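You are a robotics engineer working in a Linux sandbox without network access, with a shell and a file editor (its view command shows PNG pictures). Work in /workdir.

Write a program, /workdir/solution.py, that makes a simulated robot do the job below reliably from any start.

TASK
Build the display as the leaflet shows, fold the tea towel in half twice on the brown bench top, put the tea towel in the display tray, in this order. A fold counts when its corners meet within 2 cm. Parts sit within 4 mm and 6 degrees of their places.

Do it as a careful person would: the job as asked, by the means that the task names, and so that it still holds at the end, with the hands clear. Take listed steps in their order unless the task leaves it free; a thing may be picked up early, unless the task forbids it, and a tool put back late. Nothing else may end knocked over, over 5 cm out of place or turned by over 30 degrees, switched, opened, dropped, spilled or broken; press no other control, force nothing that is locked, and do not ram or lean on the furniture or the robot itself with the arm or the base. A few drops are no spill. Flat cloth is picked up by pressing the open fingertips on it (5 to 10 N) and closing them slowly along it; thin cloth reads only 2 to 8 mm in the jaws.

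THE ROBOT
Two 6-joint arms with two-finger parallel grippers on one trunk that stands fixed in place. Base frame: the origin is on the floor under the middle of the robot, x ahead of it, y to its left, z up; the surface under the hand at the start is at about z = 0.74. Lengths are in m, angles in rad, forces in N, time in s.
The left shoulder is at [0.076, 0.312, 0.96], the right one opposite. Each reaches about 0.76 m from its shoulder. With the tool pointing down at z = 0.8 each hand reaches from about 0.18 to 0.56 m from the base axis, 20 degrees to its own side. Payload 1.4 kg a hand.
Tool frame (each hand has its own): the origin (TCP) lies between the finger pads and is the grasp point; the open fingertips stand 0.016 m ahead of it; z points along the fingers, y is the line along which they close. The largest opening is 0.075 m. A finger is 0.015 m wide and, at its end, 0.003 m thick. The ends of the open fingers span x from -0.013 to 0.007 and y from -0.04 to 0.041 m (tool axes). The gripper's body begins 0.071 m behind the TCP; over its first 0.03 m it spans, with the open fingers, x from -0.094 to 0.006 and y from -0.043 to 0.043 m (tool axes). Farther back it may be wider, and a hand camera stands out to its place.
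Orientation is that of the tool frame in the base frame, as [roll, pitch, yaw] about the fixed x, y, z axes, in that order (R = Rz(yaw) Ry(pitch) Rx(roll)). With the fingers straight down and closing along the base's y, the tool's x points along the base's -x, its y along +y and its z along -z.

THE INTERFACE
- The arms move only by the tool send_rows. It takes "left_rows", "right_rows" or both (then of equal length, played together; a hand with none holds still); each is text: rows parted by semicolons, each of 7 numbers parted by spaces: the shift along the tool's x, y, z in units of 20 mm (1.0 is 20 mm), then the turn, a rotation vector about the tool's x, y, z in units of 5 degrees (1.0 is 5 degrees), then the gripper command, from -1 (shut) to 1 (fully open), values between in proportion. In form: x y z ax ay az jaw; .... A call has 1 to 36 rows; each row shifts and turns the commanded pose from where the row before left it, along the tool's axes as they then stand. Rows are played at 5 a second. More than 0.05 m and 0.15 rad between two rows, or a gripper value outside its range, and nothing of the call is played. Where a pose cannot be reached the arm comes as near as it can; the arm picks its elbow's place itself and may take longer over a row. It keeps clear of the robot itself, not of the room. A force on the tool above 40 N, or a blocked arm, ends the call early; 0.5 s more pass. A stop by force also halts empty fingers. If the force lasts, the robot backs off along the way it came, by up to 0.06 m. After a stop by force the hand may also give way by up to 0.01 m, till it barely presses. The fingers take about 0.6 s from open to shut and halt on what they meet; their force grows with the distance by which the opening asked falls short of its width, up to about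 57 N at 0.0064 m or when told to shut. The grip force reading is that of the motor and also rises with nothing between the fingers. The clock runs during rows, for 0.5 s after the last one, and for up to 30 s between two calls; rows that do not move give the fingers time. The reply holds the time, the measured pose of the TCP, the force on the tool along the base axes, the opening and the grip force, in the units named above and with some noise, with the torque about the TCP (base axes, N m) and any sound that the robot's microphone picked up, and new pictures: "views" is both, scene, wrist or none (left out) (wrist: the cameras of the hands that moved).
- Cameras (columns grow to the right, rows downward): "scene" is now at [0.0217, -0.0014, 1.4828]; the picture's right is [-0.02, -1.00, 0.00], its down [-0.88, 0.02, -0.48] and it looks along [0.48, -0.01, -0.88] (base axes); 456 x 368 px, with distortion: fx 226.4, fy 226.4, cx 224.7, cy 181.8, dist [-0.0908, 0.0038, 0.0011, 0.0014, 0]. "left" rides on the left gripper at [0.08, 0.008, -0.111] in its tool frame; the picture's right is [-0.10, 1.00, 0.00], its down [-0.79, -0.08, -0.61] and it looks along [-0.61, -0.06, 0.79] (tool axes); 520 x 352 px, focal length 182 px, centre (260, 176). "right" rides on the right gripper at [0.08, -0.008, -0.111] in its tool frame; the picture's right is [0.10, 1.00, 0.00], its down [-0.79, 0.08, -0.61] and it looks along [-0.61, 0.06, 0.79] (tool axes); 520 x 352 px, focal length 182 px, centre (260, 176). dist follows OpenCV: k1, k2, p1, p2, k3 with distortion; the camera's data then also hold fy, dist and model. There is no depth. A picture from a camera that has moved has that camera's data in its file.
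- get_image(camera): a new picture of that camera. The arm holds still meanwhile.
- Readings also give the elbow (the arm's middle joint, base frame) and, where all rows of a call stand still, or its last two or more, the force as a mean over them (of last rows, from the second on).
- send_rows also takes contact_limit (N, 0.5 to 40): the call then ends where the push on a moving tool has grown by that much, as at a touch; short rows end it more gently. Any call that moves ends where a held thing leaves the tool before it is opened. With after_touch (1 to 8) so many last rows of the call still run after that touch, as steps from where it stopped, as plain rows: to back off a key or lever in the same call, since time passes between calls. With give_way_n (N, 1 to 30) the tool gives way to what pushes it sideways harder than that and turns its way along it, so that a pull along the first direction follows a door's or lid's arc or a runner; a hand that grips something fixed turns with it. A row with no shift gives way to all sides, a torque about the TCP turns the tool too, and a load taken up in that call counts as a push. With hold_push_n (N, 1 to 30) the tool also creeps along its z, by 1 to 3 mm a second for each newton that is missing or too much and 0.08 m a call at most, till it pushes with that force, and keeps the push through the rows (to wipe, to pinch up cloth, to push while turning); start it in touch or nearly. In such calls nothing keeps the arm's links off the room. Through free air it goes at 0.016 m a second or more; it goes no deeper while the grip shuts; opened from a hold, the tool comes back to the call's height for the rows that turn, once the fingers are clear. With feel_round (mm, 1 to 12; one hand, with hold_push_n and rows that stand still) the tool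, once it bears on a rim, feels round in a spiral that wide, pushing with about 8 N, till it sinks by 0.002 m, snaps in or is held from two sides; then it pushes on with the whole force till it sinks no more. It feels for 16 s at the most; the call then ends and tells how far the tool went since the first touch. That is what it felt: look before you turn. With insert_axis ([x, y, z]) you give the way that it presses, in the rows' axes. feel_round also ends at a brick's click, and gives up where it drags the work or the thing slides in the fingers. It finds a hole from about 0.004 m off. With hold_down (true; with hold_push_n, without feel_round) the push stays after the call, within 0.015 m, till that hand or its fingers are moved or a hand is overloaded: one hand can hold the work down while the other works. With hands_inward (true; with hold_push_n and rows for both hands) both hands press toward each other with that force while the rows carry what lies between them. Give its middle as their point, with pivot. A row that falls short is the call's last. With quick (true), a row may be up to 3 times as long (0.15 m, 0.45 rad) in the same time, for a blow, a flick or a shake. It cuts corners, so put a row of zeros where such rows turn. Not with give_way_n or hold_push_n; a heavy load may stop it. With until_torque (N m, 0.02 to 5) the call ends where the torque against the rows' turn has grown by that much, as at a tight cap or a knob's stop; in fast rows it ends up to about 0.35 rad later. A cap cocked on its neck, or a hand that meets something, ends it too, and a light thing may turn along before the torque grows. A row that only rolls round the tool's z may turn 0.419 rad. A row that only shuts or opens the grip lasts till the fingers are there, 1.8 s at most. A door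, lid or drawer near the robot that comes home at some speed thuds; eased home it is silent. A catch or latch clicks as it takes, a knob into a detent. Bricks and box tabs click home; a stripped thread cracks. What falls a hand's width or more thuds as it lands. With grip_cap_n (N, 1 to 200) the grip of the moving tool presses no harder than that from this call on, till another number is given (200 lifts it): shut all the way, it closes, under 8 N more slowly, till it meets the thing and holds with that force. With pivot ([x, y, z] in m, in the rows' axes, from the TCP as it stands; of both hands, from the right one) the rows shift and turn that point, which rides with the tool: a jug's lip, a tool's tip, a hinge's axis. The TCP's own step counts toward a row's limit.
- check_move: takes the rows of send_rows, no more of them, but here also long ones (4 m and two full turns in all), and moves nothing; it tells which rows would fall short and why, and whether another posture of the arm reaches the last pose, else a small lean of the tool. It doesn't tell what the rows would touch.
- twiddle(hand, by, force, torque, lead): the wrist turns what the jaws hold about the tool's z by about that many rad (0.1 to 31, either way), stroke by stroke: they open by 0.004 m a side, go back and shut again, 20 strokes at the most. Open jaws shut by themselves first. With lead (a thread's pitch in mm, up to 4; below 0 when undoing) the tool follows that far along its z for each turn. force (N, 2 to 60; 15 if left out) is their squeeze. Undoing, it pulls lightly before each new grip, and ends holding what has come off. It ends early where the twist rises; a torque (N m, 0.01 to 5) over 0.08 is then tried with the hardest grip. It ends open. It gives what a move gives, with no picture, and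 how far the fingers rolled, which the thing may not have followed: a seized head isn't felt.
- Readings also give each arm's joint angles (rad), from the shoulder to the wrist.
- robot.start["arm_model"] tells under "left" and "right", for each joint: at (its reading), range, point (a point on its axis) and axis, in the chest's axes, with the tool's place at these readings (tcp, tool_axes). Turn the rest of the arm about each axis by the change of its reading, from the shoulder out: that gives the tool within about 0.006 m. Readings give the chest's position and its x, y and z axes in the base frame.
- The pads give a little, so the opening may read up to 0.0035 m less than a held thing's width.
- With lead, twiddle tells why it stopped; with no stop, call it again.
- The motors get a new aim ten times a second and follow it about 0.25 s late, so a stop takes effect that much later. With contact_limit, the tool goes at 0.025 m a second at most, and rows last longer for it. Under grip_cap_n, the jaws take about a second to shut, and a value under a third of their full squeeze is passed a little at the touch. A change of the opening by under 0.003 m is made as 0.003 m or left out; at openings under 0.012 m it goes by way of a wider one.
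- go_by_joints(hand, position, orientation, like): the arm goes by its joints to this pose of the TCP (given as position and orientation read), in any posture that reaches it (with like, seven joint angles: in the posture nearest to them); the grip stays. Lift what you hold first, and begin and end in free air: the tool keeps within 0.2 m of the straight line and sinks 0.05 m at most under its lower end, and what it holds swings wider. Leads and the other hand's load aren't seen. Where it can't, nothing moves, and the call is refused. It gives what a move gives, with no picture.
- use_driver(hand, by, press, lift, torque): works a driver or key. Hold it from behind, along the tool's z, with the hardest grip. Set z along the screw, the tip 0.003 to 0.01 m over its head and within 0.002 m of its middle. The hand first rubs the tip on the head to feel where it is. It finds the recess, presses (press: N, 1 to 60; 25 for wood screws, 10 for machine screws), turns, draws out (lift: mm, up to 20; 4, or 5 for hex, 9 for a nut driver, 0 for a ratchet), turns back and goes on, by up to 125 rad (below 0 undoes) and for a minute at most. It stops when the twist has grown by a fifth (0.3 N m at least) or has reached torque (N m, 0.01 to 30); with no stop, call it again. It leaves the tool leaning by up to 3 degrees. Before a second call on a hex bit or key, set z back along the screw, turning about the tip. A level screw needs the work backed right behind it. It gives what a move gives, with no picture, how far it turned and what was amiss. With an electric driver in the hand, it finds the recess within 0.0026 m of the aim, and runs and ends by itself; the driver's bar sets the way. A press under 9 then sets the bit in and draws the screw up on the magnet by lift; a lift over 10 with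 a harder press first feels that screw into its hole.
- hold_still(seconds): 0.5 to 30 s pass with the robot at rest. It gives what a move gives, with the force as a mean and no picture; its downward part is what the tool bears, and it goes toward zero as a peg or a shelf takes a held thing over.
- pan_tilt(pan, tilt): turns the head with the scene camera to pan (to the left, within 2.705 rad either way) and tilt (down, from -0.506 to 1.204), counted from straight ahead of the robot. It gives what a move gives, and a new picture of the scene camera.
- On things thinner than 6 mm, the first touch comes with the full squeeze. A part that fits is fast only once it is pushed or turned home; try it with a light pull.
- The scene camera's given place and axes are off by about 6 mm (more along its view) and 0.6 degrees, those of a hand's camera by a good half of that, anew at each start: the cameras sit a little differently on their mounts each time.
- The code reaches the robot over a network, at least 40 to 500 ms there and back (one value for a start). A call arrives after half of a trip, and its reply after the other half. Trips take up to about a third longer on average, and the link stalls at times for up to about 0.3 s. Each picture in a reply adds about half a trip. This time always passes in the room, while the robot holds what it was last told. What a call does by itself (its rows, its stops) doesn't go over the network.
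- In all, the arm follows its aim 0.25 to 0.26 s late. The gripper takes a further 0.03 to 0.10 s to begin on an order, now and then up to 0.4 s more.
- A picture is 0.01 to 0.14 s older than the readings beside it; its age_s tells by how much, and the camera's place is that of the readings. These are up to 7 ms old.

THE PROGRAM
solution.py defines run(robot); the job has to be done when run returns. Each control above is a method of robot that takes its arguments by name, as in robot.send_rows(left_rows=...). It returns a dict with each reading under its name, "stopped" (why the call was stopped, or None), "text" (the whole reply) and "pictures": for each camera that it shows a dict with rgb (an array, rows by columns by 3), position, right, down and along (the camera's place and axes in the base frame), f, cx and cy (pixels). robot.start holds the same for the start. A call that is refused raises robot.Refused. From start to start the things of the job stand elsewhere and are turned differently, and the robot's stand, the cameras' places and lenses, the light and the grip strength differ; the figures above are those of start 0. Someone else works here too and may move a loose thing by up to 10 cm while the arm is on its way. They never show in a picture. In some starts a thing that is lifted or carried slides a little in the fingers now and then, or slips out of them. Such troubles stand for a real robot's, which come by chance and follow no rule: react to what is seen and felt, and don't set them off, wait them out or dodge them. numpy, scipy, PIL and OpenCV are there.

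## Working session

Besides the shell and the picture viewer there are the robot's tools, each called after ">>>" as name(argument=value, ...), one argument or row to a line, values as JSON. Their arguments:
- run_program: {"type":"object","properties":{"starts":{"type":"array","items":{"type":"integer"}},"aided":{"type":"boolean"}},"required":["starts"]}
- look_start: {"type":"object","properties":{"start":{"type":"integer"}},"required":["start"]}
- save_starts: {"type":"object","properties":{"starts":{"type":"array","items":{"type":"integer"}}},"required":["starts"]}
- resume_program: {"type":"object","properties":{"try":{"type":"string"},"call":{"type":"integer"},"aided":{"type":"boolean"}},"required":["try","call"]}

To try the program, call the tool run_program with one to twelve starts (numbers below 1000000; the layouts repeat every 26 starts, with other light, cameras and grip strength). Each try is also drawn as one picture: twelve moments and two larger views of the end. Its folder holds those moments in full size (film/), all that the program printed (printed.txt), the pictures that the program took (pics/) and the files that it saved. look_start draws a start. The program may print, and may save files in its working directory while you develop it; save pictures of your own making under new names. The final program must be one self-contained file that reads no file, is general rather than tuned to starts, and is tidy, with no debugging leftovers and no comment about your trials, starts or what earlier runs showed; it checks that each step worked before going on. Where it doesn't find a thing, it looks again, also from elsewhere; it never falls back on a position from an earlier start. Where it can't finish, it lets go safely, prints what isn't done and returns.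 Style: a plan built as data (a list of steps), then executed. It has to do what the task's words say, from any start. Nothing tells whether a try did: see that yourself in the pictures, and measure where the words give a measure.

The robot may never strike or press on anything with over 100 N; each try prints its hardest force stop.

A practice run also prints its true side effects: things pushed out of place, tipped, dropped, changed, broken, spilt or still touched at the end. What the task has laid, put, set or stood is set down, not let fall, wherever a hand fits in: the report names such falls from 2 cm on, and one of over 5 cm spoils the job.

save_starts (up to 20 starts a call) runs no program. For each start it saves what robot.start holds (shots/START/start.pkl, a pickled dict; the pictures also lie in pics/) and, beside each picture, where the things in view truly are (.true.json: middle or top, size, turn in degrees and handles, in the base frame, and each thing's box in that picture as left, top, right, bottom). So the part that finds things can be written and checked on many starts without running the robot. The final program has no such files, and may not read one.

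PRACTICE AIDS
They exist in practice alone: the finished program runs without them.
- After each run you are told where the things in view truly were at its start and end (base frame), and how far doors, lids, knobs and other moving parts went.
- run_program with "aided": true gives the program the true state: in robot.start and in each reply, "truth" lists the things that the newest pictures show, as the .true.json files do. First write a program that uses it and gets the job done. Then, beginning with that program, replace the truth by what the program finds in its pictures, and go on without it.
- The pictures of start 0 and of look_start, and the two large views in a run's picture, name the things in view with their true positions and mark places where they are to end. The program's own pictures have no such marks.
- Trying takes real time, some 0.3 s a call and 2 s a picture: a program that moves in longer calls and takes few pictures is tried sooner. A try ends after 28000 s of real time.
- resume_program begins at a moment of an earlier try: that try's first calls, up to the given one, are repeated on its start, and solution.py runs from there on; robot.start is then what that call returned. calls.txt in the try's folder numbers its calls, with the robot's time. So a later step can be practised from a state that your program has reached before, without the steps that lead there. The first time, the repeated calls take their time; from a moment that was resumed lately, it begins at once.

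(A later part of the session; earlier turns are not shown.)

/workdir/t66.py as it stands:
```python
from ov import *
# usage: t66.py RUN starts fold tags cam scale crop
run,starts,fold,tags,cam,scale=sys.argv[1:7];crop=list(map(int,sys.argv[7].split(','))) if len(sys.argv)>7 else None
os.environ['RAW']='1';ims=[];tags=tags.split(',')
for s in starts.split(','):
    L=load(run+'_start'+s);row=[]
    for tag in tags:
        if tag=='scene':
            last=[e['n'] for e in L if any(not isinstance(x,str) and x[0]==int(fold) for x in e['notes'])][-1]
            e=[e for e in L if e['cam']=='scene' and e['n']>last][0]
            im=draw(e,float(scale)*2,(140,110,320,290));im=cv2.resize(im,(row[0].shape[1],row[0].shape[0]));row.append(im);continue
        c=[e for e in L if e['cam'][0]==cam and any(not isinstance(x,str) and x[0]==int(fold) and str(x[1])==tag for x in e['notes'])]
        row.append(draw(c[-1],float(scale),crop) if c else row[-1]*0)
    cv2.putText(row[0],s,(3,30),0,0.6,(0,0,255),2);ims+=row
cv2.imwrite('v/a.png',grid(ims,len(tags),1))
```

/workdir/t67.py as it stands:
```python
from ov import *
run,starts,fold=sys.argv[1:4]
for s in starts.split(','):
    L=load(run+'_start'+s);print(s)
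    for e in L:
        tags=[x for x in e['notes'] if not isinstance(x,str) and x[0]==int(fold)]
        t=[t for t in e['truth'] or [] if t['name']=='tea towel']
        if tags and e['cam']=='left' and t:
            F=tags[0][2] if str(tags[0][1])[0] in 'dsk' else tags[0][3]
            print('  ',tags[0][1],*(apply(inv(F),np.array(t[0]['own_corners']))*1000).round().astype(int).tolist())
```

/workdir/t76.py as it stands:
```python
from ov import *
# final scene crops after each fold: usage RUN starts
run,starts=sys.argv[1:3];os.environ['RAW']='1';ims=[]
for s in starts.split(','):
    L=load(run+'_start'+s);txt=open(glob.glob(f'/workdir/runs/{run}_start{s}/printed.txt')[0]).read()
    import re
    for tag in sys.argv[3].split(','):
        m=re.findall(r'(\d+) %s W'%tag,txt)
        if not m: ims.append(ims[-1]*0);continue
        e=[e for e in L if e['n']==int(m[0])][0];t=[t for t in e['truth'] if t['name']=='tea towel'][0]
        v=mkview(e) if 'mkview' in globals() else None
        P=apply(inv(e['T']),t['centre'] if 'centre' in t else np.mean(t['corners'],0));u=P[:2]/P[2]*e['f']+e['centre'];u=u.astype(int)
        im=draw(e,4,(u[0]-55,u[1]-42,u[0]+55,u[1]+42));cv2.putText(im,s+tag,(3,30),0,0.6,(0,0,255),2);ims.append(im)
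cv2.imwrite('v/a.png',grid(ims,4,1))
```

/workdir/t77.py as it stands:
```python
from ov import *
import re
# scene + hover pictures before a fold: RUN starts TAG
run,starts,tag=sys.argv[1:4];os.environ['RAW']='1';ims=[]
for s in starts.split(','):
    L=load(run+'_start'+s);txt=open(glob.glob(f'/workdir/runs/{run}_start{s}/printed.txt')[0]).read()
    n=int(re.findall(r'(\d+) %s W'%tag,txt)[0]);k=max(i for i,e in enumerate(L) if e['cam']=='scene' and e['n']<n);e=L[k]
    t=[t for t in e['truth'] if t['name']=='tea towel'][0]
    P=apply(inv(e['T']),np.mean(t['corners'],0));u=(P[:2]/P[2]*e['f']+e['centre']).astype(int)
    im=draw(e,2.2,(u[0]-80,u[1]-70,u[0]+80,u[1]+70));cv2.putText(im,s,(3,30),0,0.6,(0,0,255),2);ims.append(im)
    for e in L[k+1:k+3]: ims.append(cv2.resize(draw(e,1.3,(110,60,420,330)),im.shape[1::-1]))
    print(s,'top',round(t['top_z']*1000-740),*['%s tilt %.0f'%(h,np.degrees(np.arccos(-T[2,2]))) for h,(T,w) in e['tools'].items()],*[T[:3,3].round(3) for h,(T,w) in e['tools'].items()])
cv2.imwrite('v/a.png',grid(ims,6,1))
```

>>> run_program(
  starts=[156,158,161,166,168,175,183,186,189,196,202,207],
  aided=true,
)

```text
start 156: the program ran to its end; ended at 437 s after 177 calls; force stops 0; side effects: none; picture: runs/050_start156/film.png
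truly, at the start (base frame, m): display tray middle [0.516, -0.34, 0.754], turned -53.0 degrees; sign post middle [0.56, 0.523, 0.799], turned 166.0 degrees; sign post middle [0.549, 0.48, 0.799], turned 166.0 degrees; dark green sign middle [0.363, 0.565, 0.765], turned 139.0 degrees; cream label block middle [0.317, 0.4, 0.763], turned -12.0 degrees; little woven hoop middle [0.534, 0.417, 0.788], turned -104.0 degrees; tea towel middle [0.445, 0.11, 0.741], its own corners [[0.279, -0.123, 0.741], [0.596, -0.127, 0.745], [0.604, 0.335, 0.741], [0.287, 0.338, 0.741]], 100% lying open; brown bench top top [0.63, 0.1, 0.74], turned -90.0 degrees; display tray top [0.506, -0.348, 0.745], turned -53.0 degrees; post block middle [0.546, 0.465, 0.751], turned -104.0 degrees
truly, at the end (base frame, m): tea towel middle [0.455, 0.012, 0.744], its own corners [[0.553, -0.083, 0.741], [0.55, -0.072, 0.75], [0.554, -0.066, 0.744], [0.558, -0.076, 0.741]], 28% lying open; brown bench top top [0.63, 0.1, 0.74], turned -90.0 degrees
 a -15 -5 s3,-2/3,-2 s6,-5/6,-6 s8,-8/8,-8 w 2.4 2.1 L0.6 s125  113 F1 W6 6,0 4,2 t14 0.52
 a 3 6 m2 s4,-4/4,-4 s7,-8/7,-6 s9,-10/10,-8 w 2.1 8.4 L0.8 s125  176 F2 W17 -5,-7 -4,-5 3,-11 4,-9 t32 0.28 0321
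calls 177 sim 436s real 545s

start 158: the program ran to its end; ended at 492 s after 197 calls; force stops 0; side effects: none; picture: runs/050_start158/film.png
truly, at the start (base frame, m): display tray middle [0.507, -0.542, 0.754], turned 55.0 degrees; sign post middle [0.467, 0.33, 0.799], turned 172.0 degrees; sign post middle [0.46, 0.286, 0.799], turned 172.0 degrees; dark green sign middle [0.323, 0.237, 0.765], turned -122.0 degrees; cream label block middle [0.66, 0.181, 0.763], turned 156.0 degrees; little woven hoop middle [0.451, 0.221, 0.788], turned -98.0 degrees; tea towel middle [0.445, -0.09, 0.741], its own corners [[0.279, -0.323, 0.741], [0.596, -0.327, 0.745], [0.604, 0.135, 0.741], [0.287, 0.138, 0.741]], 100% lying open; brown bench top top [0.63, -0.1, 0.74], turned -90.0 degrees; display tray top [0.517, -0.549, 0.745], turned 55.0 degrees; post block middle [0.458, 0.271, 0.751], turned -98.0 degrees
truly, at the end (base frame, m): cream label block middle [0.66, 0.181, 0.763], turned 156.0 degrees; tea towel middle [0.488, 0.002, 0.747], its own corners [[0.557, -0.111, 0.741], [0.561, -0.102, 0.75], [0.565, -0.1, 0.743], [0.564, -0.105, 0.741]], 27% lying open; brown bench top top [0.63, -0.1, 0.74], turned -90.0 degrees
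 a -19 -8 s4,-3/4,-2 s7,-5/6,-4 s10,-8/8,-7 w 2.4 2.7 L0.3 s125  126 F1 W8 6,4 -4,4 t17 0.52
 a 2 4 m-3 m1 s4,-3/3,-2 s11,-8/7,-7 s10,-11/9,-8 w 2.0 6.5 L0.8 s125  196 F2 W13 -6,-6 -3,-1 -4,-9 -1,-4 t36 0.27 0321
calls 197 sim 492s real 562s

start 161: the program ran to its end; ended at 474 s after 189 calls; force stops 0; side effects: none; picture: runs/050_start161/film.png
truly, at the start (base frame, m): display tray middle [0.487, -0.419, 0.754], turned 94.0 degrees; sign post middle [0.598, 0.338, 0.799], turned 147.0 degrees; sign post middle [0.574, 0.3, 0.799], turned 147.0 degrees; dark green sign middle [0.434, 0.357, 0.765], turned -108.0 degrees; cream label block middle [0.314, 0.221, 0.763], turned 167.0 degrees; little woven hoop middle [0.539, 0.246, 0.788], turned -123.0 degrees; tea towel middle [0.445, -0.04, 0.741], its own corners [[0.279, -0.273, 0.741], [0.596, -0.277, 0.745], [0.604, 0.185, 0.741], [0.287, 0.188, 0.741]], 100% lying open; brown bench top top [0.63, -0.05, 0.74], turned -90.0 degrees; display tray top [0.499, -0.418, 0.745], turned 94.0 degrees; post block middle [0.566, 0.287, 0.751], turned -123.0 degrees
truly, at the end (base frame, m): tea towel middle [0.448, 0.018, 0.748], its own corners [[0.546, -0.077, 0.741], [0.542, -0.055, 0.75], [0.546, -0.048, 0.744], [0.554, -0.069, 0.741]], 26% lying open; brown bench top top [0.63, -0.05, 0.74], turned -90.0 degrees
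 a -19 -7 s3,-4/4,-4 s6,-6/7,-5 s8,-8/9,-8 w 2.2 2.2 L0.6 s95  127 F1 W6 4,1 2,2 t17 0.52
 a 1 4 m-0 s4,-3/2,-2 s6,-7/7,-6 s8,-10/10,-9 w 2.2 6.7 L0.8 s125  188 F2 W29 -8,-7 -4,-6 4,-22 8,-21 t38 0.26 0321
calls 189 sim 474s real 558s

start 166: the program ran to its end; ended at 453 s after 185 calls; force stops 0; side effects: none; picture: runs/050_start166/film.png
truly, at the start (base frame, m): display tray middle [0.45, -0.376, 0.754], turned -89.0 degrees; sign post middle [0.483, 0.508, 0.799], turned -142.0 degrees; sign post middle [0.511, 0.472, 0.799], turned -142.0 degrees; dark green sign middle [0.341, 0.399, 0.765], turned -24.0 degrees; cream label block middle [0.305, 0.569, 0.763], turned -94.0 degrees; little woven hoop middle [0.551, 0.421, 0.788], turned -52.0 degrees; tea towel middle [0.414, 0.072, 0.741], its own corners [[0.237, -0.152, 0.741], [0.553, -0.172, 0.745], [0.584, 0.288, 0.741], [0.268, 0.308, 0.741]], 100% lying open; brown bench top top [0.58, 0.05, 0.74], turned -90.0 degrees; display tray top [0.438, -0.376, 0.745], turned -89.0 degrees; post block middle [0.52, 0.46, 0.751], turned -52.0 degrees
truly, at the end (base frame, m): tea towel middle [0.489, 0.008, 0.747], its own corners [[0.577, -0.085, 0.741], [0.578, -0.085, 0.751], [0.582, -0.086, 0.744], [0.582, -0.083, 0.742]], 28% lying open; brown bench top top [0.58, 0.05, 0.74], turned -90.0 degrees
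 a -14 -9 s2,-2/4,-3 s5,-5/6,-5 s8,-8/8,-8 w 2.5 5.3 L0.3 s125  121 F1 W6 3,-2 -2,-2 t17 0.53
 a 10 5 m0 s4,-4/4,-3 s5,-6/6,-6 s6,-8/9,-8 w 2.2 3.1 L0.8 s95  184 F2 W10 -5,-2 -4,0 -1,0 0,2 t35 0.28 0321
calls 185 sim 453s real 625s

start 168: the program ran to its end; ended at 407 s after 183 calls; force stops 0; side effects: none; picture: runs/050_start168/film.png
truly, at the start (base frame, m): display tray middle [0.426, -0.482, 0.754], turned 85.0 degrees; sign post middle [0.509, 0.353, 0.799], turned 156.0 degrees; sign post middle [0.49, 0.312, 0.799], turned 156.0 degrees; dark green sign middle [0.321, 0.248, 0.765], turned -9.0 degrees; cream label block middle [0.272, 0.389, 0.763], turned 69.0 degrees; little woven hoop middle [0.464, 0.252, 0.788], turned -114.0 degrees; tea towel middle [0.395, -0.04, 0.741], its own corners [[0.229, -0.273, 0.741], [0.546, -0.277, 0.745], [0.554, 0.185, 0.741], [0.237, 0.188, 0.741]], 100% lying open; brown bench top top [0.58, -0.05, 0.74], turned -90.0 degrees; display tray top [0.438, -0.483, 0.745], turned 85.0 degrees; post block middle [0.484, 0.298, 0.751], turned -114.0 degrees
truly, at the end (base frame, m): dark green sign middle [0.321, 0.248, 0.765], turned -9.0 degrees; cream label block middle [0.272, 0.389, 0.763], turned 69.0 degrees; little woven hoop middle [0.466, 0.256, 0.788], turned -113.0 degrees; tea towel middle [0.436, -0.008, 0.742], its own corners [[0.562, -0.23, 0.741], [0.693, 0.056, 0.744], [0.279, 0.195, 0.741], [0.201, -0.11, 0.741]], 93% lying open; brown bench top top [0.58, -0.05, 0.74], turned -90.0 degrees; post block middle [0.484, 0.298, 0.751], turned -114.0 degrees; display leaflet middle [0.812, 0.022, 0.873], turned -80.0 degrees
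 a 17 -0 s4,3/3,-2 s11,18/6,-5 s12,18/9,-8 w 0.0 7.9 L0.6 s95  12 the fingers have not caught the towel
 a 20 -20 s2,3/2,-2 s18,5/5,-4 s18,6/8,-7 w 0.0 6.8 L0.6 s95  12 the fingers have not caught the towel
 a -21 -11 s-4,-2/5,-2 s18,-18/12,-5 s18,-18/18,-8 w 0.0 2.2 L0.6 s95  12 the fingers have not caught the towel
calls 183 sim 406s real 455s

start 175: the program ran to its end; ended at 375 s after 172 calls; force stops 0; side effects: none; picture: runs/050_start175/film.png
truly, at the start (base frame, m): display tray middle [0.517, -0.351, 0.754], turned 17.0 degrees; sign post middle [0.555, 0.574, 0.799], turned -170.0 degrees; sign post middle [0.563, 0.53, 0.799], turned -170.0 degrees; dark green sign middle [0.475, 0.463, 0.765], turned -85.0 degrees; cream label block middle [0.295, 0.384, 0.763], turned 15.0 degrees; little woven hoop middle [0.574, 0.466, 0.788], turned -80.0 degrees; tea towel middle [0.495, 0.118, 0.741], its own corners [[0.347, -0.127, 0.741], [0.663, -0.107, 0.745], [0.637, 0.354, 0.741], [0.321, 0.334, 0.741]], 100% lying open; brown bench top top [0.63, 0.1, 0.74], turned -90.0 degrees; display tray top [0.52, -0.362, 0.745], turned 17.0 degrees; post block middle [0.565, 0.515, 0.751], turned -80.0 degrees
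truly, at the end (base frame, m): tea towel middle [0.488, -0.009, 0.748], its own corners [[0.548, -0.121, 0.741], [0.56, -0.11, 0.751], [0.564, -0.117, 0.743], [0.565, -0.117, 0.741]], 27% lying open; brown bench top top [0.63, 0.1, 0.74], turned -90.0 degrees
 a -17 -7 s4,-2/4,-3 s6,-5/6,-5 s8,-8/8,-8 w 2.2 2.1 L0.6 s125  109 F1 W11 8,4 -8,6 t17 0.52
 a 4 3 m1 s10,-4/3,-2 s7,-8/6,-6 s7,-10/8,-8 w 2.1 6.6 L0.8 s125  171 F2 W19 -16,-3 -3,7 -12,-10 1,0 t34 0.27 0321
calls 172 sim 375s real 488s

start 183: the program ran to its end; ended at 436 s after 198 calls; force stops 0; side effects: none; picture: runs/050_start183/film.png
truly, at the start (base frame, m): display tray middle [0.551, -0.407, 0.754], turned 26.0 degrees; sign post middle [0.496, 0.45, 0.799], turned -173.0 degrees; sign post middle [0.502, 0.405, 0.799], turned -173.0 degrees; dark green sign middle [0.62, 0.601, 0.765], turned -9.0 degrees; cream label block middle [0.385, 0.36, 0.763], turned -76.0 degrees; little woven hoop middle [0.51, 0.341, 0.788], turned -83.0 degrees; tea towel middle [0.541, 0.031, 0.741], its own corners [[0.374, -0.201, 0.741], [0.691, -0.206, 0.745], [0.701, 0.255, 0.741], [0.384, 0.26, 0.741]], 100% lying open; brown bench top top [0.68, 0.05, 0.74], turned -90.0 degrees; display tray top [0.556, -0.418, 0.745], turned 26.0 degrees; post block middle [0.504, 0.39, 0.751], turned -83.0 degrees
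truly, at the end (base frame, m): tea towel middle [0.442, 0.013, 0.747], its own corners [[0.532, -0.079, 0.741], [0.538, -0.071, 0.751], [0.539, -0.077, 0.743], [0.543, -0.072, 0.741]], 27% lying open; brown bench top top [0.68, 0.05, 0.74], turned -90.0 degrees
 a -14 -7 s3,-2/4,-2 s7,-5/6,-5 s10,-7/8,-7 w 2.7 2.9 L0.6 s125  124 F1 W5 3,0 -3,1 t17 0.52
 a 6 4 m3 m-1 s4,-4/4,-3 s5,-7/7,-6 s8,-8/10,-8 w 5.1 2.7 L0.6 s125  197 F2 W14 -11,-7 -1,6 -6,-8 4,5 t41 0.27 0321
calls 198 sim 436s real 545s

start 186: the program ran to its end; ended at 484 s after 218 calls; force stops 0; side effects: none; picture: runs/050_start186/film.png
truly, at the start (base frame, m): display tray middle [0.487, -0.455, 0.754], turned 38.0 degrees; sign post middle [0.514, 0.461, 0.799], turned 179.0 degrees; sign post middle [0.513, 0.416, 0.799], turned 179.0 degrees; dark green sign middle [0.467, 0.554, 0.765], turned -179.0 degrees; cream label block middle [0.303, 0.294, 0.763], turned -129.0 degrees; little woven hoop middle [0.512, 0.351, 0.788], turned -91.0 degrees; tea towel middle [0.474, -0.019, 0.741], its own corners [[0.286, -0.234, 0.741], [0.6, -0.27, 0.745], [0.655, 0.188, 0.741], [0.34, 0.224, 0.741]], 100% lying open; brown bench top top [0.63, 0.0, 0.74], turned -90.0 degrees; display tray top [0.494, -0.464, 0.745], turned 38.0 degrees; post block middle [0.513, 0.401, 0.751], turned -91.0 degrees
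truly, at the end (base frame, m): tea towel middle [0.461, 0.017, 0.748], its own corners [[0.547, -0.084, 0.741], [0.55, -0.071, 0.752], [0.55, -0.075, 0.744], [0.554, -0.078, 0.741]], 27% lying open; brown bench top top [0.63, 0.0, 0.74], turned -90.0 degrees
 a -15 -8 s2,-2/3,-2 s7,-5/6,-4 s9,-8/8,-7 w 2.4 5.0 L0.6 s125  120 F1 W39 0,-5 39,0 t24 0.51
 a 4 1 m2 s-4,-3/2,-3 s-2,-4/5,-6 s2,0/6,-8 w 0.0 8.0 L0.6 s125  14 the fingers have not caught the towel
 a 11 -6 m0 s0,-3/2,-4 s5,-7/4,-6 s8,-4/6,-4 w 1.6 8.5 L0.6 s125  217 F2 W17 -7,-6 0,4 -3,-13 4,-3 t41 0.27 0321
calls 218 sim 484s real 646s

start 189: the program ran to its end; ended at 407 s after 184 calls; force stops 0; side effects: none; picture: runs/050_start189/film.png
truly, at the start (base frame, m): display tray middle [0.54, -0.397, 0.754], turned 119.0 degrees; sign post middle [0.475, 0.465, 0.799], turned 168.0 degrees; sign post middle [0.466, 0.421, 0.799], turned 168.0 degrees; dark green sign middle [0.368, 0.418, 0.765], turned -106.0 degrees; cream label block middle [0.707, 0.38, 0.763], turned 108.0 degrees; little woven hoop middle [0.452, 0.357, 0.788], turned -102.0 degrees; tea towel middle [0.445, 0.06, 0.741], its own corners [[0.279, -0.173, 0.741], [0.596, -0.177, 0.745], [0.604, 0.285, 0.741], [0.287, 0.288, 0.741]], 100% lying open; brown bench top top [0.63, 0.05, 0.74], turned -90.0 degrees; display tray top [0.55, -0.391, 0.745], turned 119.0 degrees; post block middle [0.463, 0.406, 0.751], turned -102.0 degrees
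truly, at the end (base frame, m): display tray middle [0.417, -0.456, 0.754], turned -95.0 degrees; tea towel middle [0.45, -0.023, 0.751], its own corners [[0.544, -0.096, 0.741], [0.537, -0.096, 0.751], [0.548, -0.11, 0.743], [0.552, -0.114, 0.741]], 26% lying open; brown bench top top [0.63, 0.05, 0.74], turned -90.0 degrees
 a -15 -8 s2,-2/4,-2 s5,-4/6,-5 s8,-7/8,-8 w 2.2 4.2 L0.3 s125  120 F1 W21 -18,-8 -5,-8 t20 0.54
 a 9 2 m-2 s4,-4/3,-2 s6,-7/6,-5 s9,-9/10,-8 w 3.1 2.2 L0.6 s125  183 F2 W25 -8,18 -11,13 7,0 4,-4 t43 0.26 0321
calls 184 sim 407s real 517s

start 196: the program ran to its end; ended at 421 s after 198 calls; force stops 0; side effects: none; picture: runs/050_start196/film.png
truly, at the start (base frame, m): display tray middle [0.549, -0.425, 0.754], turned 86.0 degrees; sign post middle [0.517, 0.368, 0.799], turned 180.0 degrees; sign post middle [0.517, 0.323, 0.799], turned 180.0 degrees; dark green sign middle [0.338, 0.4, 0.765], turned 83.0 degrees; cream label block middle [0.651, 0.366, 0.763], turned -142.0 degrees; little woven hoop middle [0.517, 0.258, 0.788], turned -90.0 degrees; tea towel middle [0.445, -0.04, 0.741], its own corners [[0.279, -0.273, 0.741], [0.596, -0.277, 0.745], [0.604, 0.185, 0.741], [0.287, 0.188, 0.741]], 100% lying open; brown bench top top [0.63, -0.05, 0.74], turned -90.0 degrees; post block middle [0.517, 0.308, 0.751], turned -90.0 degrees
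truly, at the end (base frame, m): tea towel middle [0.487, -0.008, 0.746], its own corners [[0.549, -0.128, 0.741], [0.551, -0.113, 0.751], [0.558, -0.11, 0.744], [0.557, -0.124, 0.741]], 28% lying open; brown bench top top [0.63, -0.05, 0.74], turned -90.0 degrees
 a -17 -6 s2,-1/2,-2 s5,-4/6,-6 s8,-8/8,-8 w 2.3 2.3 L0.6 s95  134 F1 W9 9,3 -5,3 t17 0.51
 a 4 6 m0 s8,-4/2,-2 s8,-8/7,-6 s5,-10/9,-8 w 2.1 3.2 L0.6 s125  197 F2 W20 -8,-4 -7,-3 -2,-15 -1,-13 t31 0.28 0321
calls 198 sim 421s real 591s

start 202: the program ran to its end; ended at 405 s after 176 calls; force stops 0; side effects: none; picture: runs/050_start202/film.png
truly, at the start (base frame, m): display tray middle [0.493, -0.347, 0.754], turned -9.0 degrees; sign post middle [0.448, 0.517, 0.799], turned -149.0 degrees; sign post middle [0.472, 0.479, 0.799], turned -149.0 degrees; dark green sign middle [0.431, 0.616, 0.765], turned 8.0 degrees; cream label block middle [0.296, 0.44, 0.763], turned -83.0 degrees; little woven hoop middle [0.506, 0.423, 0.788], turned -59.0 degrees; tea towel middle [0.464, 0.094, 0.741], its own corners [[0.298, -0.139, 0.741], [0.615, -0.143, 0.745], [0.623, 0.319, 0.741], [0.306, 0.322, 0.741]], 100% lying open; brown bench top top [0.63, 0.1, 0.74], turned -90.0 degrees; display tray top [0.491, -0.359, 0.745], turned -9.0 degrees; post block middle [0.48, 0.466, 0.751], turned -59.0 degrees
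truly, at the end (base frame, m): display tray middle [0.435, -0.406, 0.754], turned -85.0 degrees; tea towel middle [0.46, -0.069, 0.747], its own corners [[0.545, -0.169, 0.741], [0.552, -0.158, 0.75], [0.556, -0.159, 0.743], [0.552, -0.16, 0.742]], 27% lying open; brown bench top top [0.63, 0.1, 0.74], turned -90.0 degrees
 a -16 -13 s2,-2/3,-2 s6,-5/6,-5 s8,-7/8,-7 w 6.4 2.8 L0.6 s95  112 F1 W7 7,2 -2,2 t16 0.52
 a 6 4 m0 s5,-2/4,-4 s7,-6/7,-6 s8,-9/10,-8 w 2.2 4.2 L0.6 s95  175 F2 W15 -7,-9 -4,1 -7,-11 -4,-1 t28 0.27 0321
calls 176 sim 405s real 513s

start 207: the program ran to its end; ended at 385 s after 177 calls; force stops 0; side effects: none; picture: runs/050_start207/film.png
truly, at the start (base frame, m): display tray middle [0.484, -0.41, 0.754], turned -53.0 degrees; sign post middle [0.585, 0.515, 0.799], turned -173.0 degrees; sign post middle [0.591, 0.471, 0.799], turned -173.0 degrees; dark green sign middle [0.343, 0.491, 0.765], turned -102.0 degrees; cream label block middle [0.478, 0.444, 0.763], turned 141.0 degrees; little woven hoop middle [0.598, 0.406, 0.788], turned -83.0 degrees; tea towel middle [0.497, 0.075, 0.741], its own corners [[0.341, -0.165, 0.741], [0.658, -0.155, 0.745], [0.647, 0.306, 0.741], [0.33, 0.297, 0.741]], 100% lying open; brown bench top top [0.68, 0.05, 0.74], turned -90.0 degrees; display tray top [0.475, -0.417, 0.745], turned -53.0 degrees; post block middle [0.592, 0.456, 0.751], turned -83.0 degrees
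truly, at the end (base frame, m): tea towel middle [0.445, 0.013, 0.747], its own corners [[0.537, -0.078, 0.741], [0.536, -0.062, 0.751], [0.544, -0.072, 0.744], [0.545, -0.081, 0.742]], 27% lying open; brown bench top top [0.68, 0.05, 0.74], turned -90.0 degrees
 a -12 -6 s3,-2/2,-2 s5,-4/5,-5 s8,-7/8,-8 w 2.3 2.0 L0.6 s125  113 F1 W8 5,3 -5,2 t18 0.52
 a 3 4 m1 s2,-4/2,-2 s4,-6/6,-5 s7,-10/9,-8 w 2.0 3.3 L0.6 s125  176 F2 W22 -8,3 -8,9 1,-16 1,-9 t32 0.27 0321
calls 177 sim 385s real 496s
```

```bash
cd /workdir && python3 t77.py 050 168,186,189 F1; cp v/a.png v/b.png; python3 t76.py 050 186,189,161,207,196 F1,F2; python3 t67.py 050 161,196,207,156,166 1
```

```text
161
   2 [-249, 112, 39] [-305, 89, 55] [-298, 84, 45] [-253, 110, 35]
   4 [-169, 117, 1] [-174, 95, 7] [-178, 89, 4] [-180, 113, 1]
   open [-130, 113, 1] [-131, 90, 10] [-137, 84, 4] [-139, 107, 1]
196
   2 [-243, 121, 38] [-285, 109, 51] [-278, 105, 38] [-246, 120, 35]
   4 [-178, 126, 1] [-180, 112, 8] [-185, 108, 3] [-185, 122, 1]
   open [-129, 128, 1] [-131, 113, 11] [-138, 110, 4] [-137, 124, 1]
207
   2 [-256, 109, 34] [-300, 91, 50] [-292, 103, 39] [-265, 115, 31]
   4 [-171, 112, 1] [-179, 96, 5] [-183, 108, 2] [-179, 117, 1]
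   open [-130, 114, 1] [-133, 98, 11] [-138, 110, 4] [-137, 118, 2]
156
   2 [-254, 121, 33] [-295, 109, 49] [-276, 102, 34] [-261, 117, 31]
   4 [-175, 121, 1] [-176, 110, 7] [-180, 105, 3] [-182, 115, 1]
   open [-135, 120, 1] [-135, 109, 10] [-140, 104, 4] [-141, 115, 1]
166
   2 [-217, 115, 36] [-265, 112, 56] [-256, 116, 48] [-220, 120, 36]
   4 [-177, 116, 1] [-177, 119, 9] [-178, 121, 3] [-180, 116, 1]
   open [-131, 121, 1] [-132, 121, 11] [-136, 123, 4] [-136, 120, 2]Traceback (most recent call last):
  File "/workdir/t77.py", line 7, in <module>
    n=int(re.findall(r'(\d+) %s W'%tag,txt)[0]);k=max(i for i,e in enumerate(L) if e['cam']=='scene' and e['n']<n);e=L[k]
          ~~~~~~~~~~~~~~~~~~~~~~~~~~~~~~~~~^^^
IndexError: list index out of range
```

View /workdir/v/b.png

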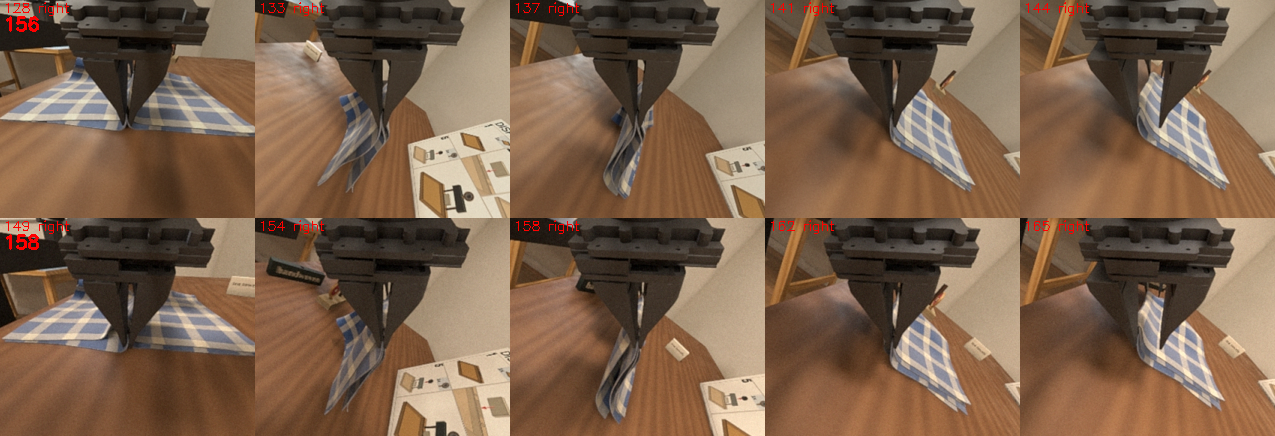

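View /workdir/v/a.png

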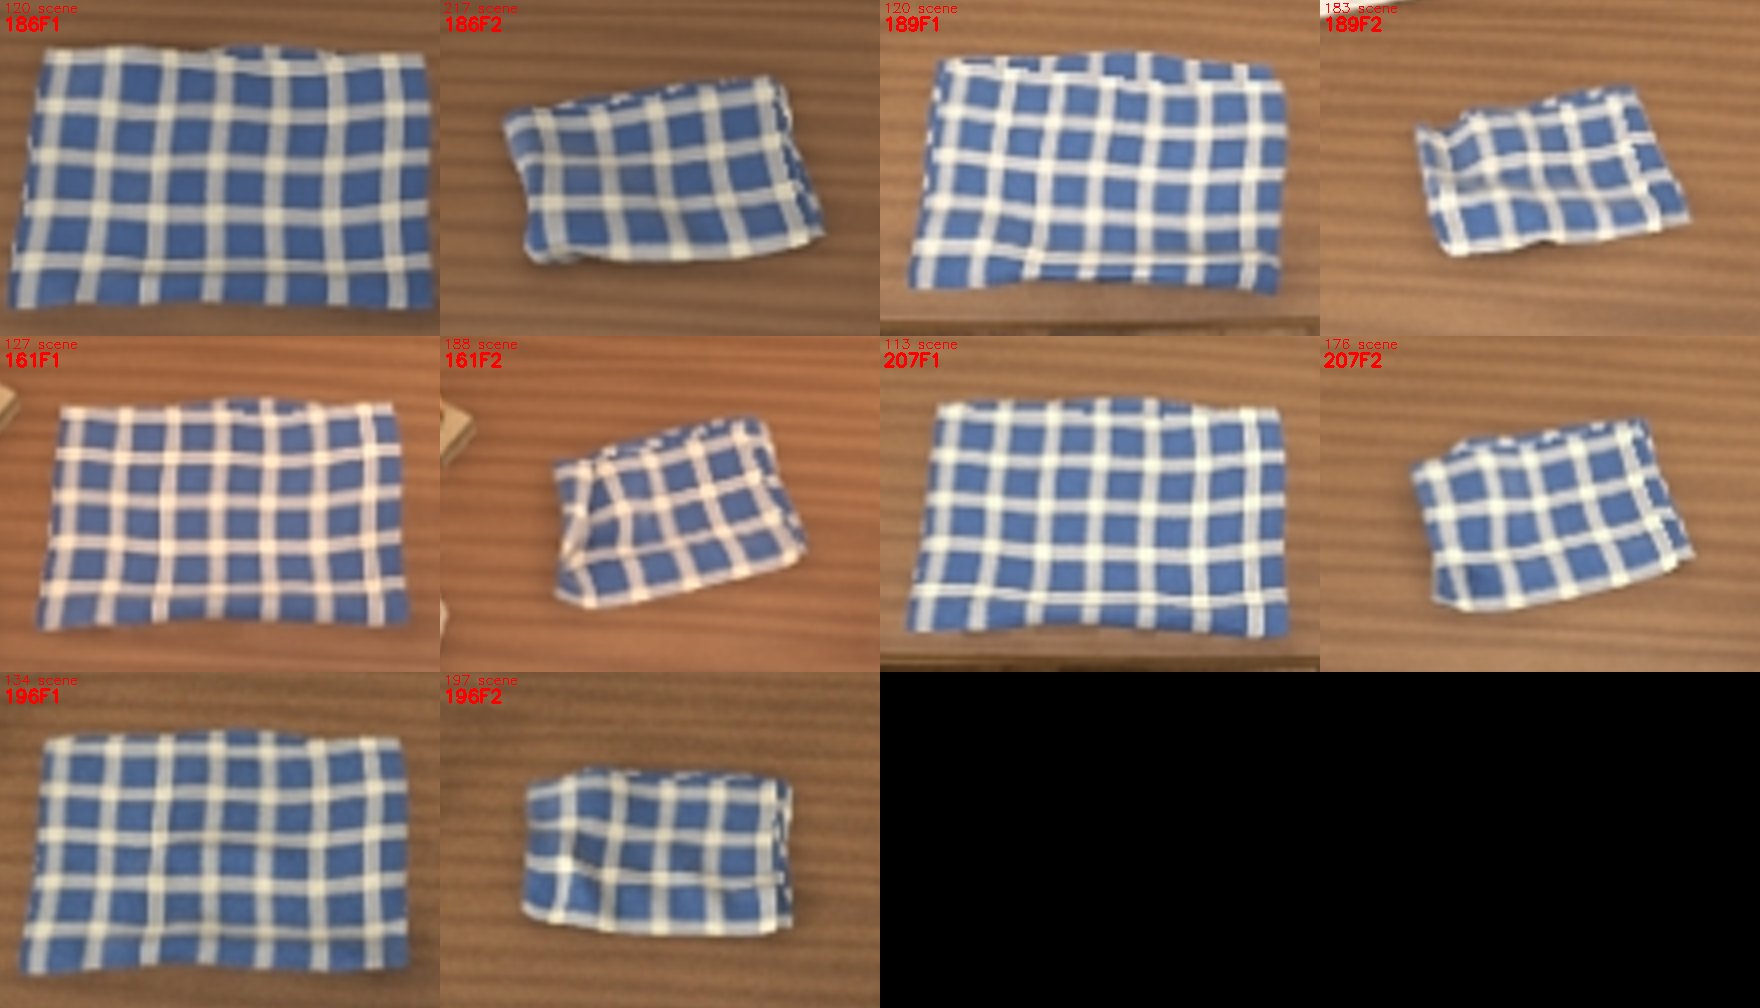

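```bash
cd /workdir && python3 t77.py 050 186,189 F1; cp v/a.png v/b.png; python3 ov.py 050_start168 40-100 | grep ' s' | cut -c1-60; python3 t66.py 050 161,196,166 1 2,4,open lr 0.7 60,30,460,330; cp v/a.png v/c.png; python3 ov.py 050_start168 4 1 40-90
```

```text
186 top 6 left tilt 17 right tilt 26 [0.439 0.146 0.808] [ 0.403 -0.144  0.81 ]
189 top 10 left tilt 9 right tilt 9 [0.433 0.137 0.807] [ 0.389 -0.141  0.811]
43 r tray True q0.85 s1.70 n252|q0.85 s1.70 n252 u2 [-4  5  
44 s tray True q0.73 s1.72 n230|q0.75 s1.71 n230 u6 [1 3 0] 
46 r tray True q0.88 s1.60 n160|q0.71 s1.57 n160 u4 [1 3 0] 
48 r tray True q0.78 s1.51 n137|q0.78 s1.51 n137 u2 [1 3 0] 
58 r tray True q0.79 s1.50 n158|q0.80 s1.49 n158 u1 [-2  2  
59 s tray True q0.74 s1.31 n101|q0.74 s1.31 n101 u1 [0 2 0] 
62 s 
76 s 
89 s Traceback (most recent call last):
  File "/workdir/t66.py", line 13, in <module>
    row.append(draw(c[-1],float(scale),crop) if c else row[-1]*0)
                                                       ~~~^^^^
IndexError: list index out of range
```

View /workdir/v/b.png

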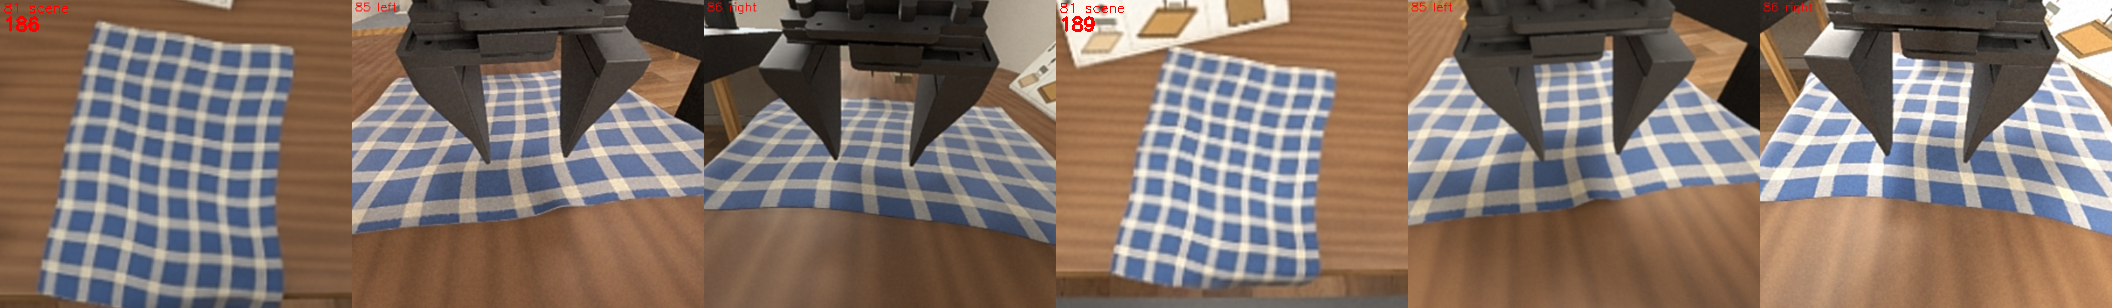

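View /workdir/v/c.png

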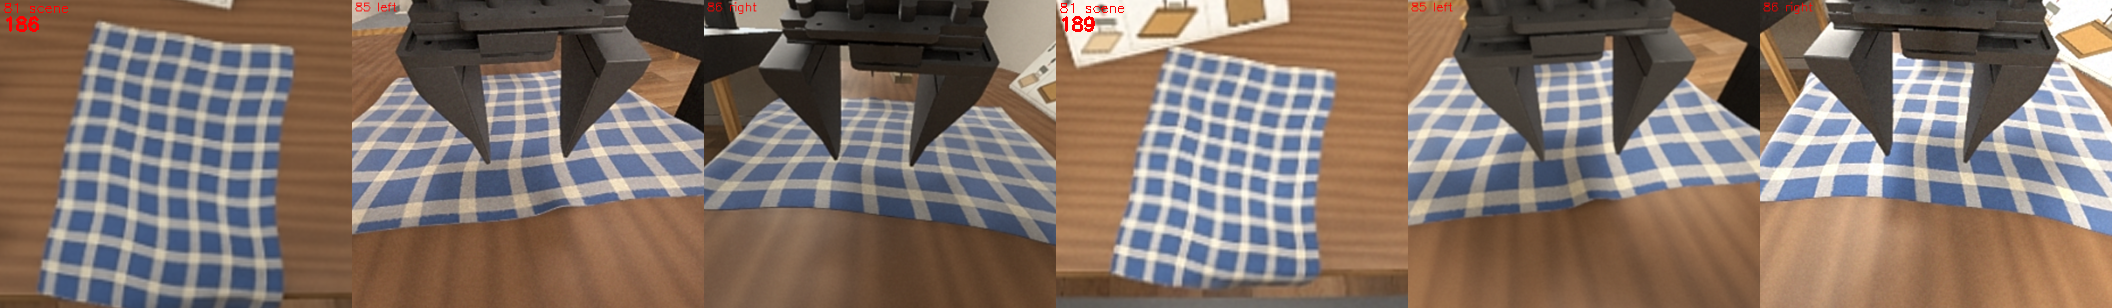

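```bash
cd /workdir && cat t66.py; python3 ov.py 050_start168 5 0.9 62-100; cp v/a.png v/b.png;  python3 t66.py 050 161,196,166 1 2,4,open l 0.9 60,30,460,330
```

```text
from ov import *
# usage: t66.py RUN starts fold tags cam scale crop
run,starts,fold,tags,cam,scale=sys.argv[1:7];crop=list(map(int,sys.argv[7].split(','))) if len(sys.argv)>7 else None
os.environ['RAW']='1';ims=[];tags=tags.split(',')
for s in starts.split(','):
    L=load(run+'_start'+s);row=[]
    for tag in tags:
        if tag=='scene':
            last=[e['n'] for e in L if any(not isinstance(x,str) and x[0]==int(fold) for x in e['notes'])][-1]
            e=[e for e in L if e['cam']=='scene' and e['n']>last][0]
            im=draw(e,float(scale)*2,(140,110,320,290));im=cv2.resize(im,(row[0].shape[1],row[0].shape[0]));row.append(im);continue
        c=[e for e in L if e['cam'][0]==cam and any(not isinstance(x,str) and x[0]==int(fold) and str(x[1])==tag for x in e['notes'])]
        row.append(draw(c[-1],float(scale),crop) if c else row[-1]*0)
    cv2.putText(row[0],s,(3,30),0,0.6,(0,0,255),2);ims+=row
cv2.imwrite('v/a.png',grid(ims,len(tags),1))
```

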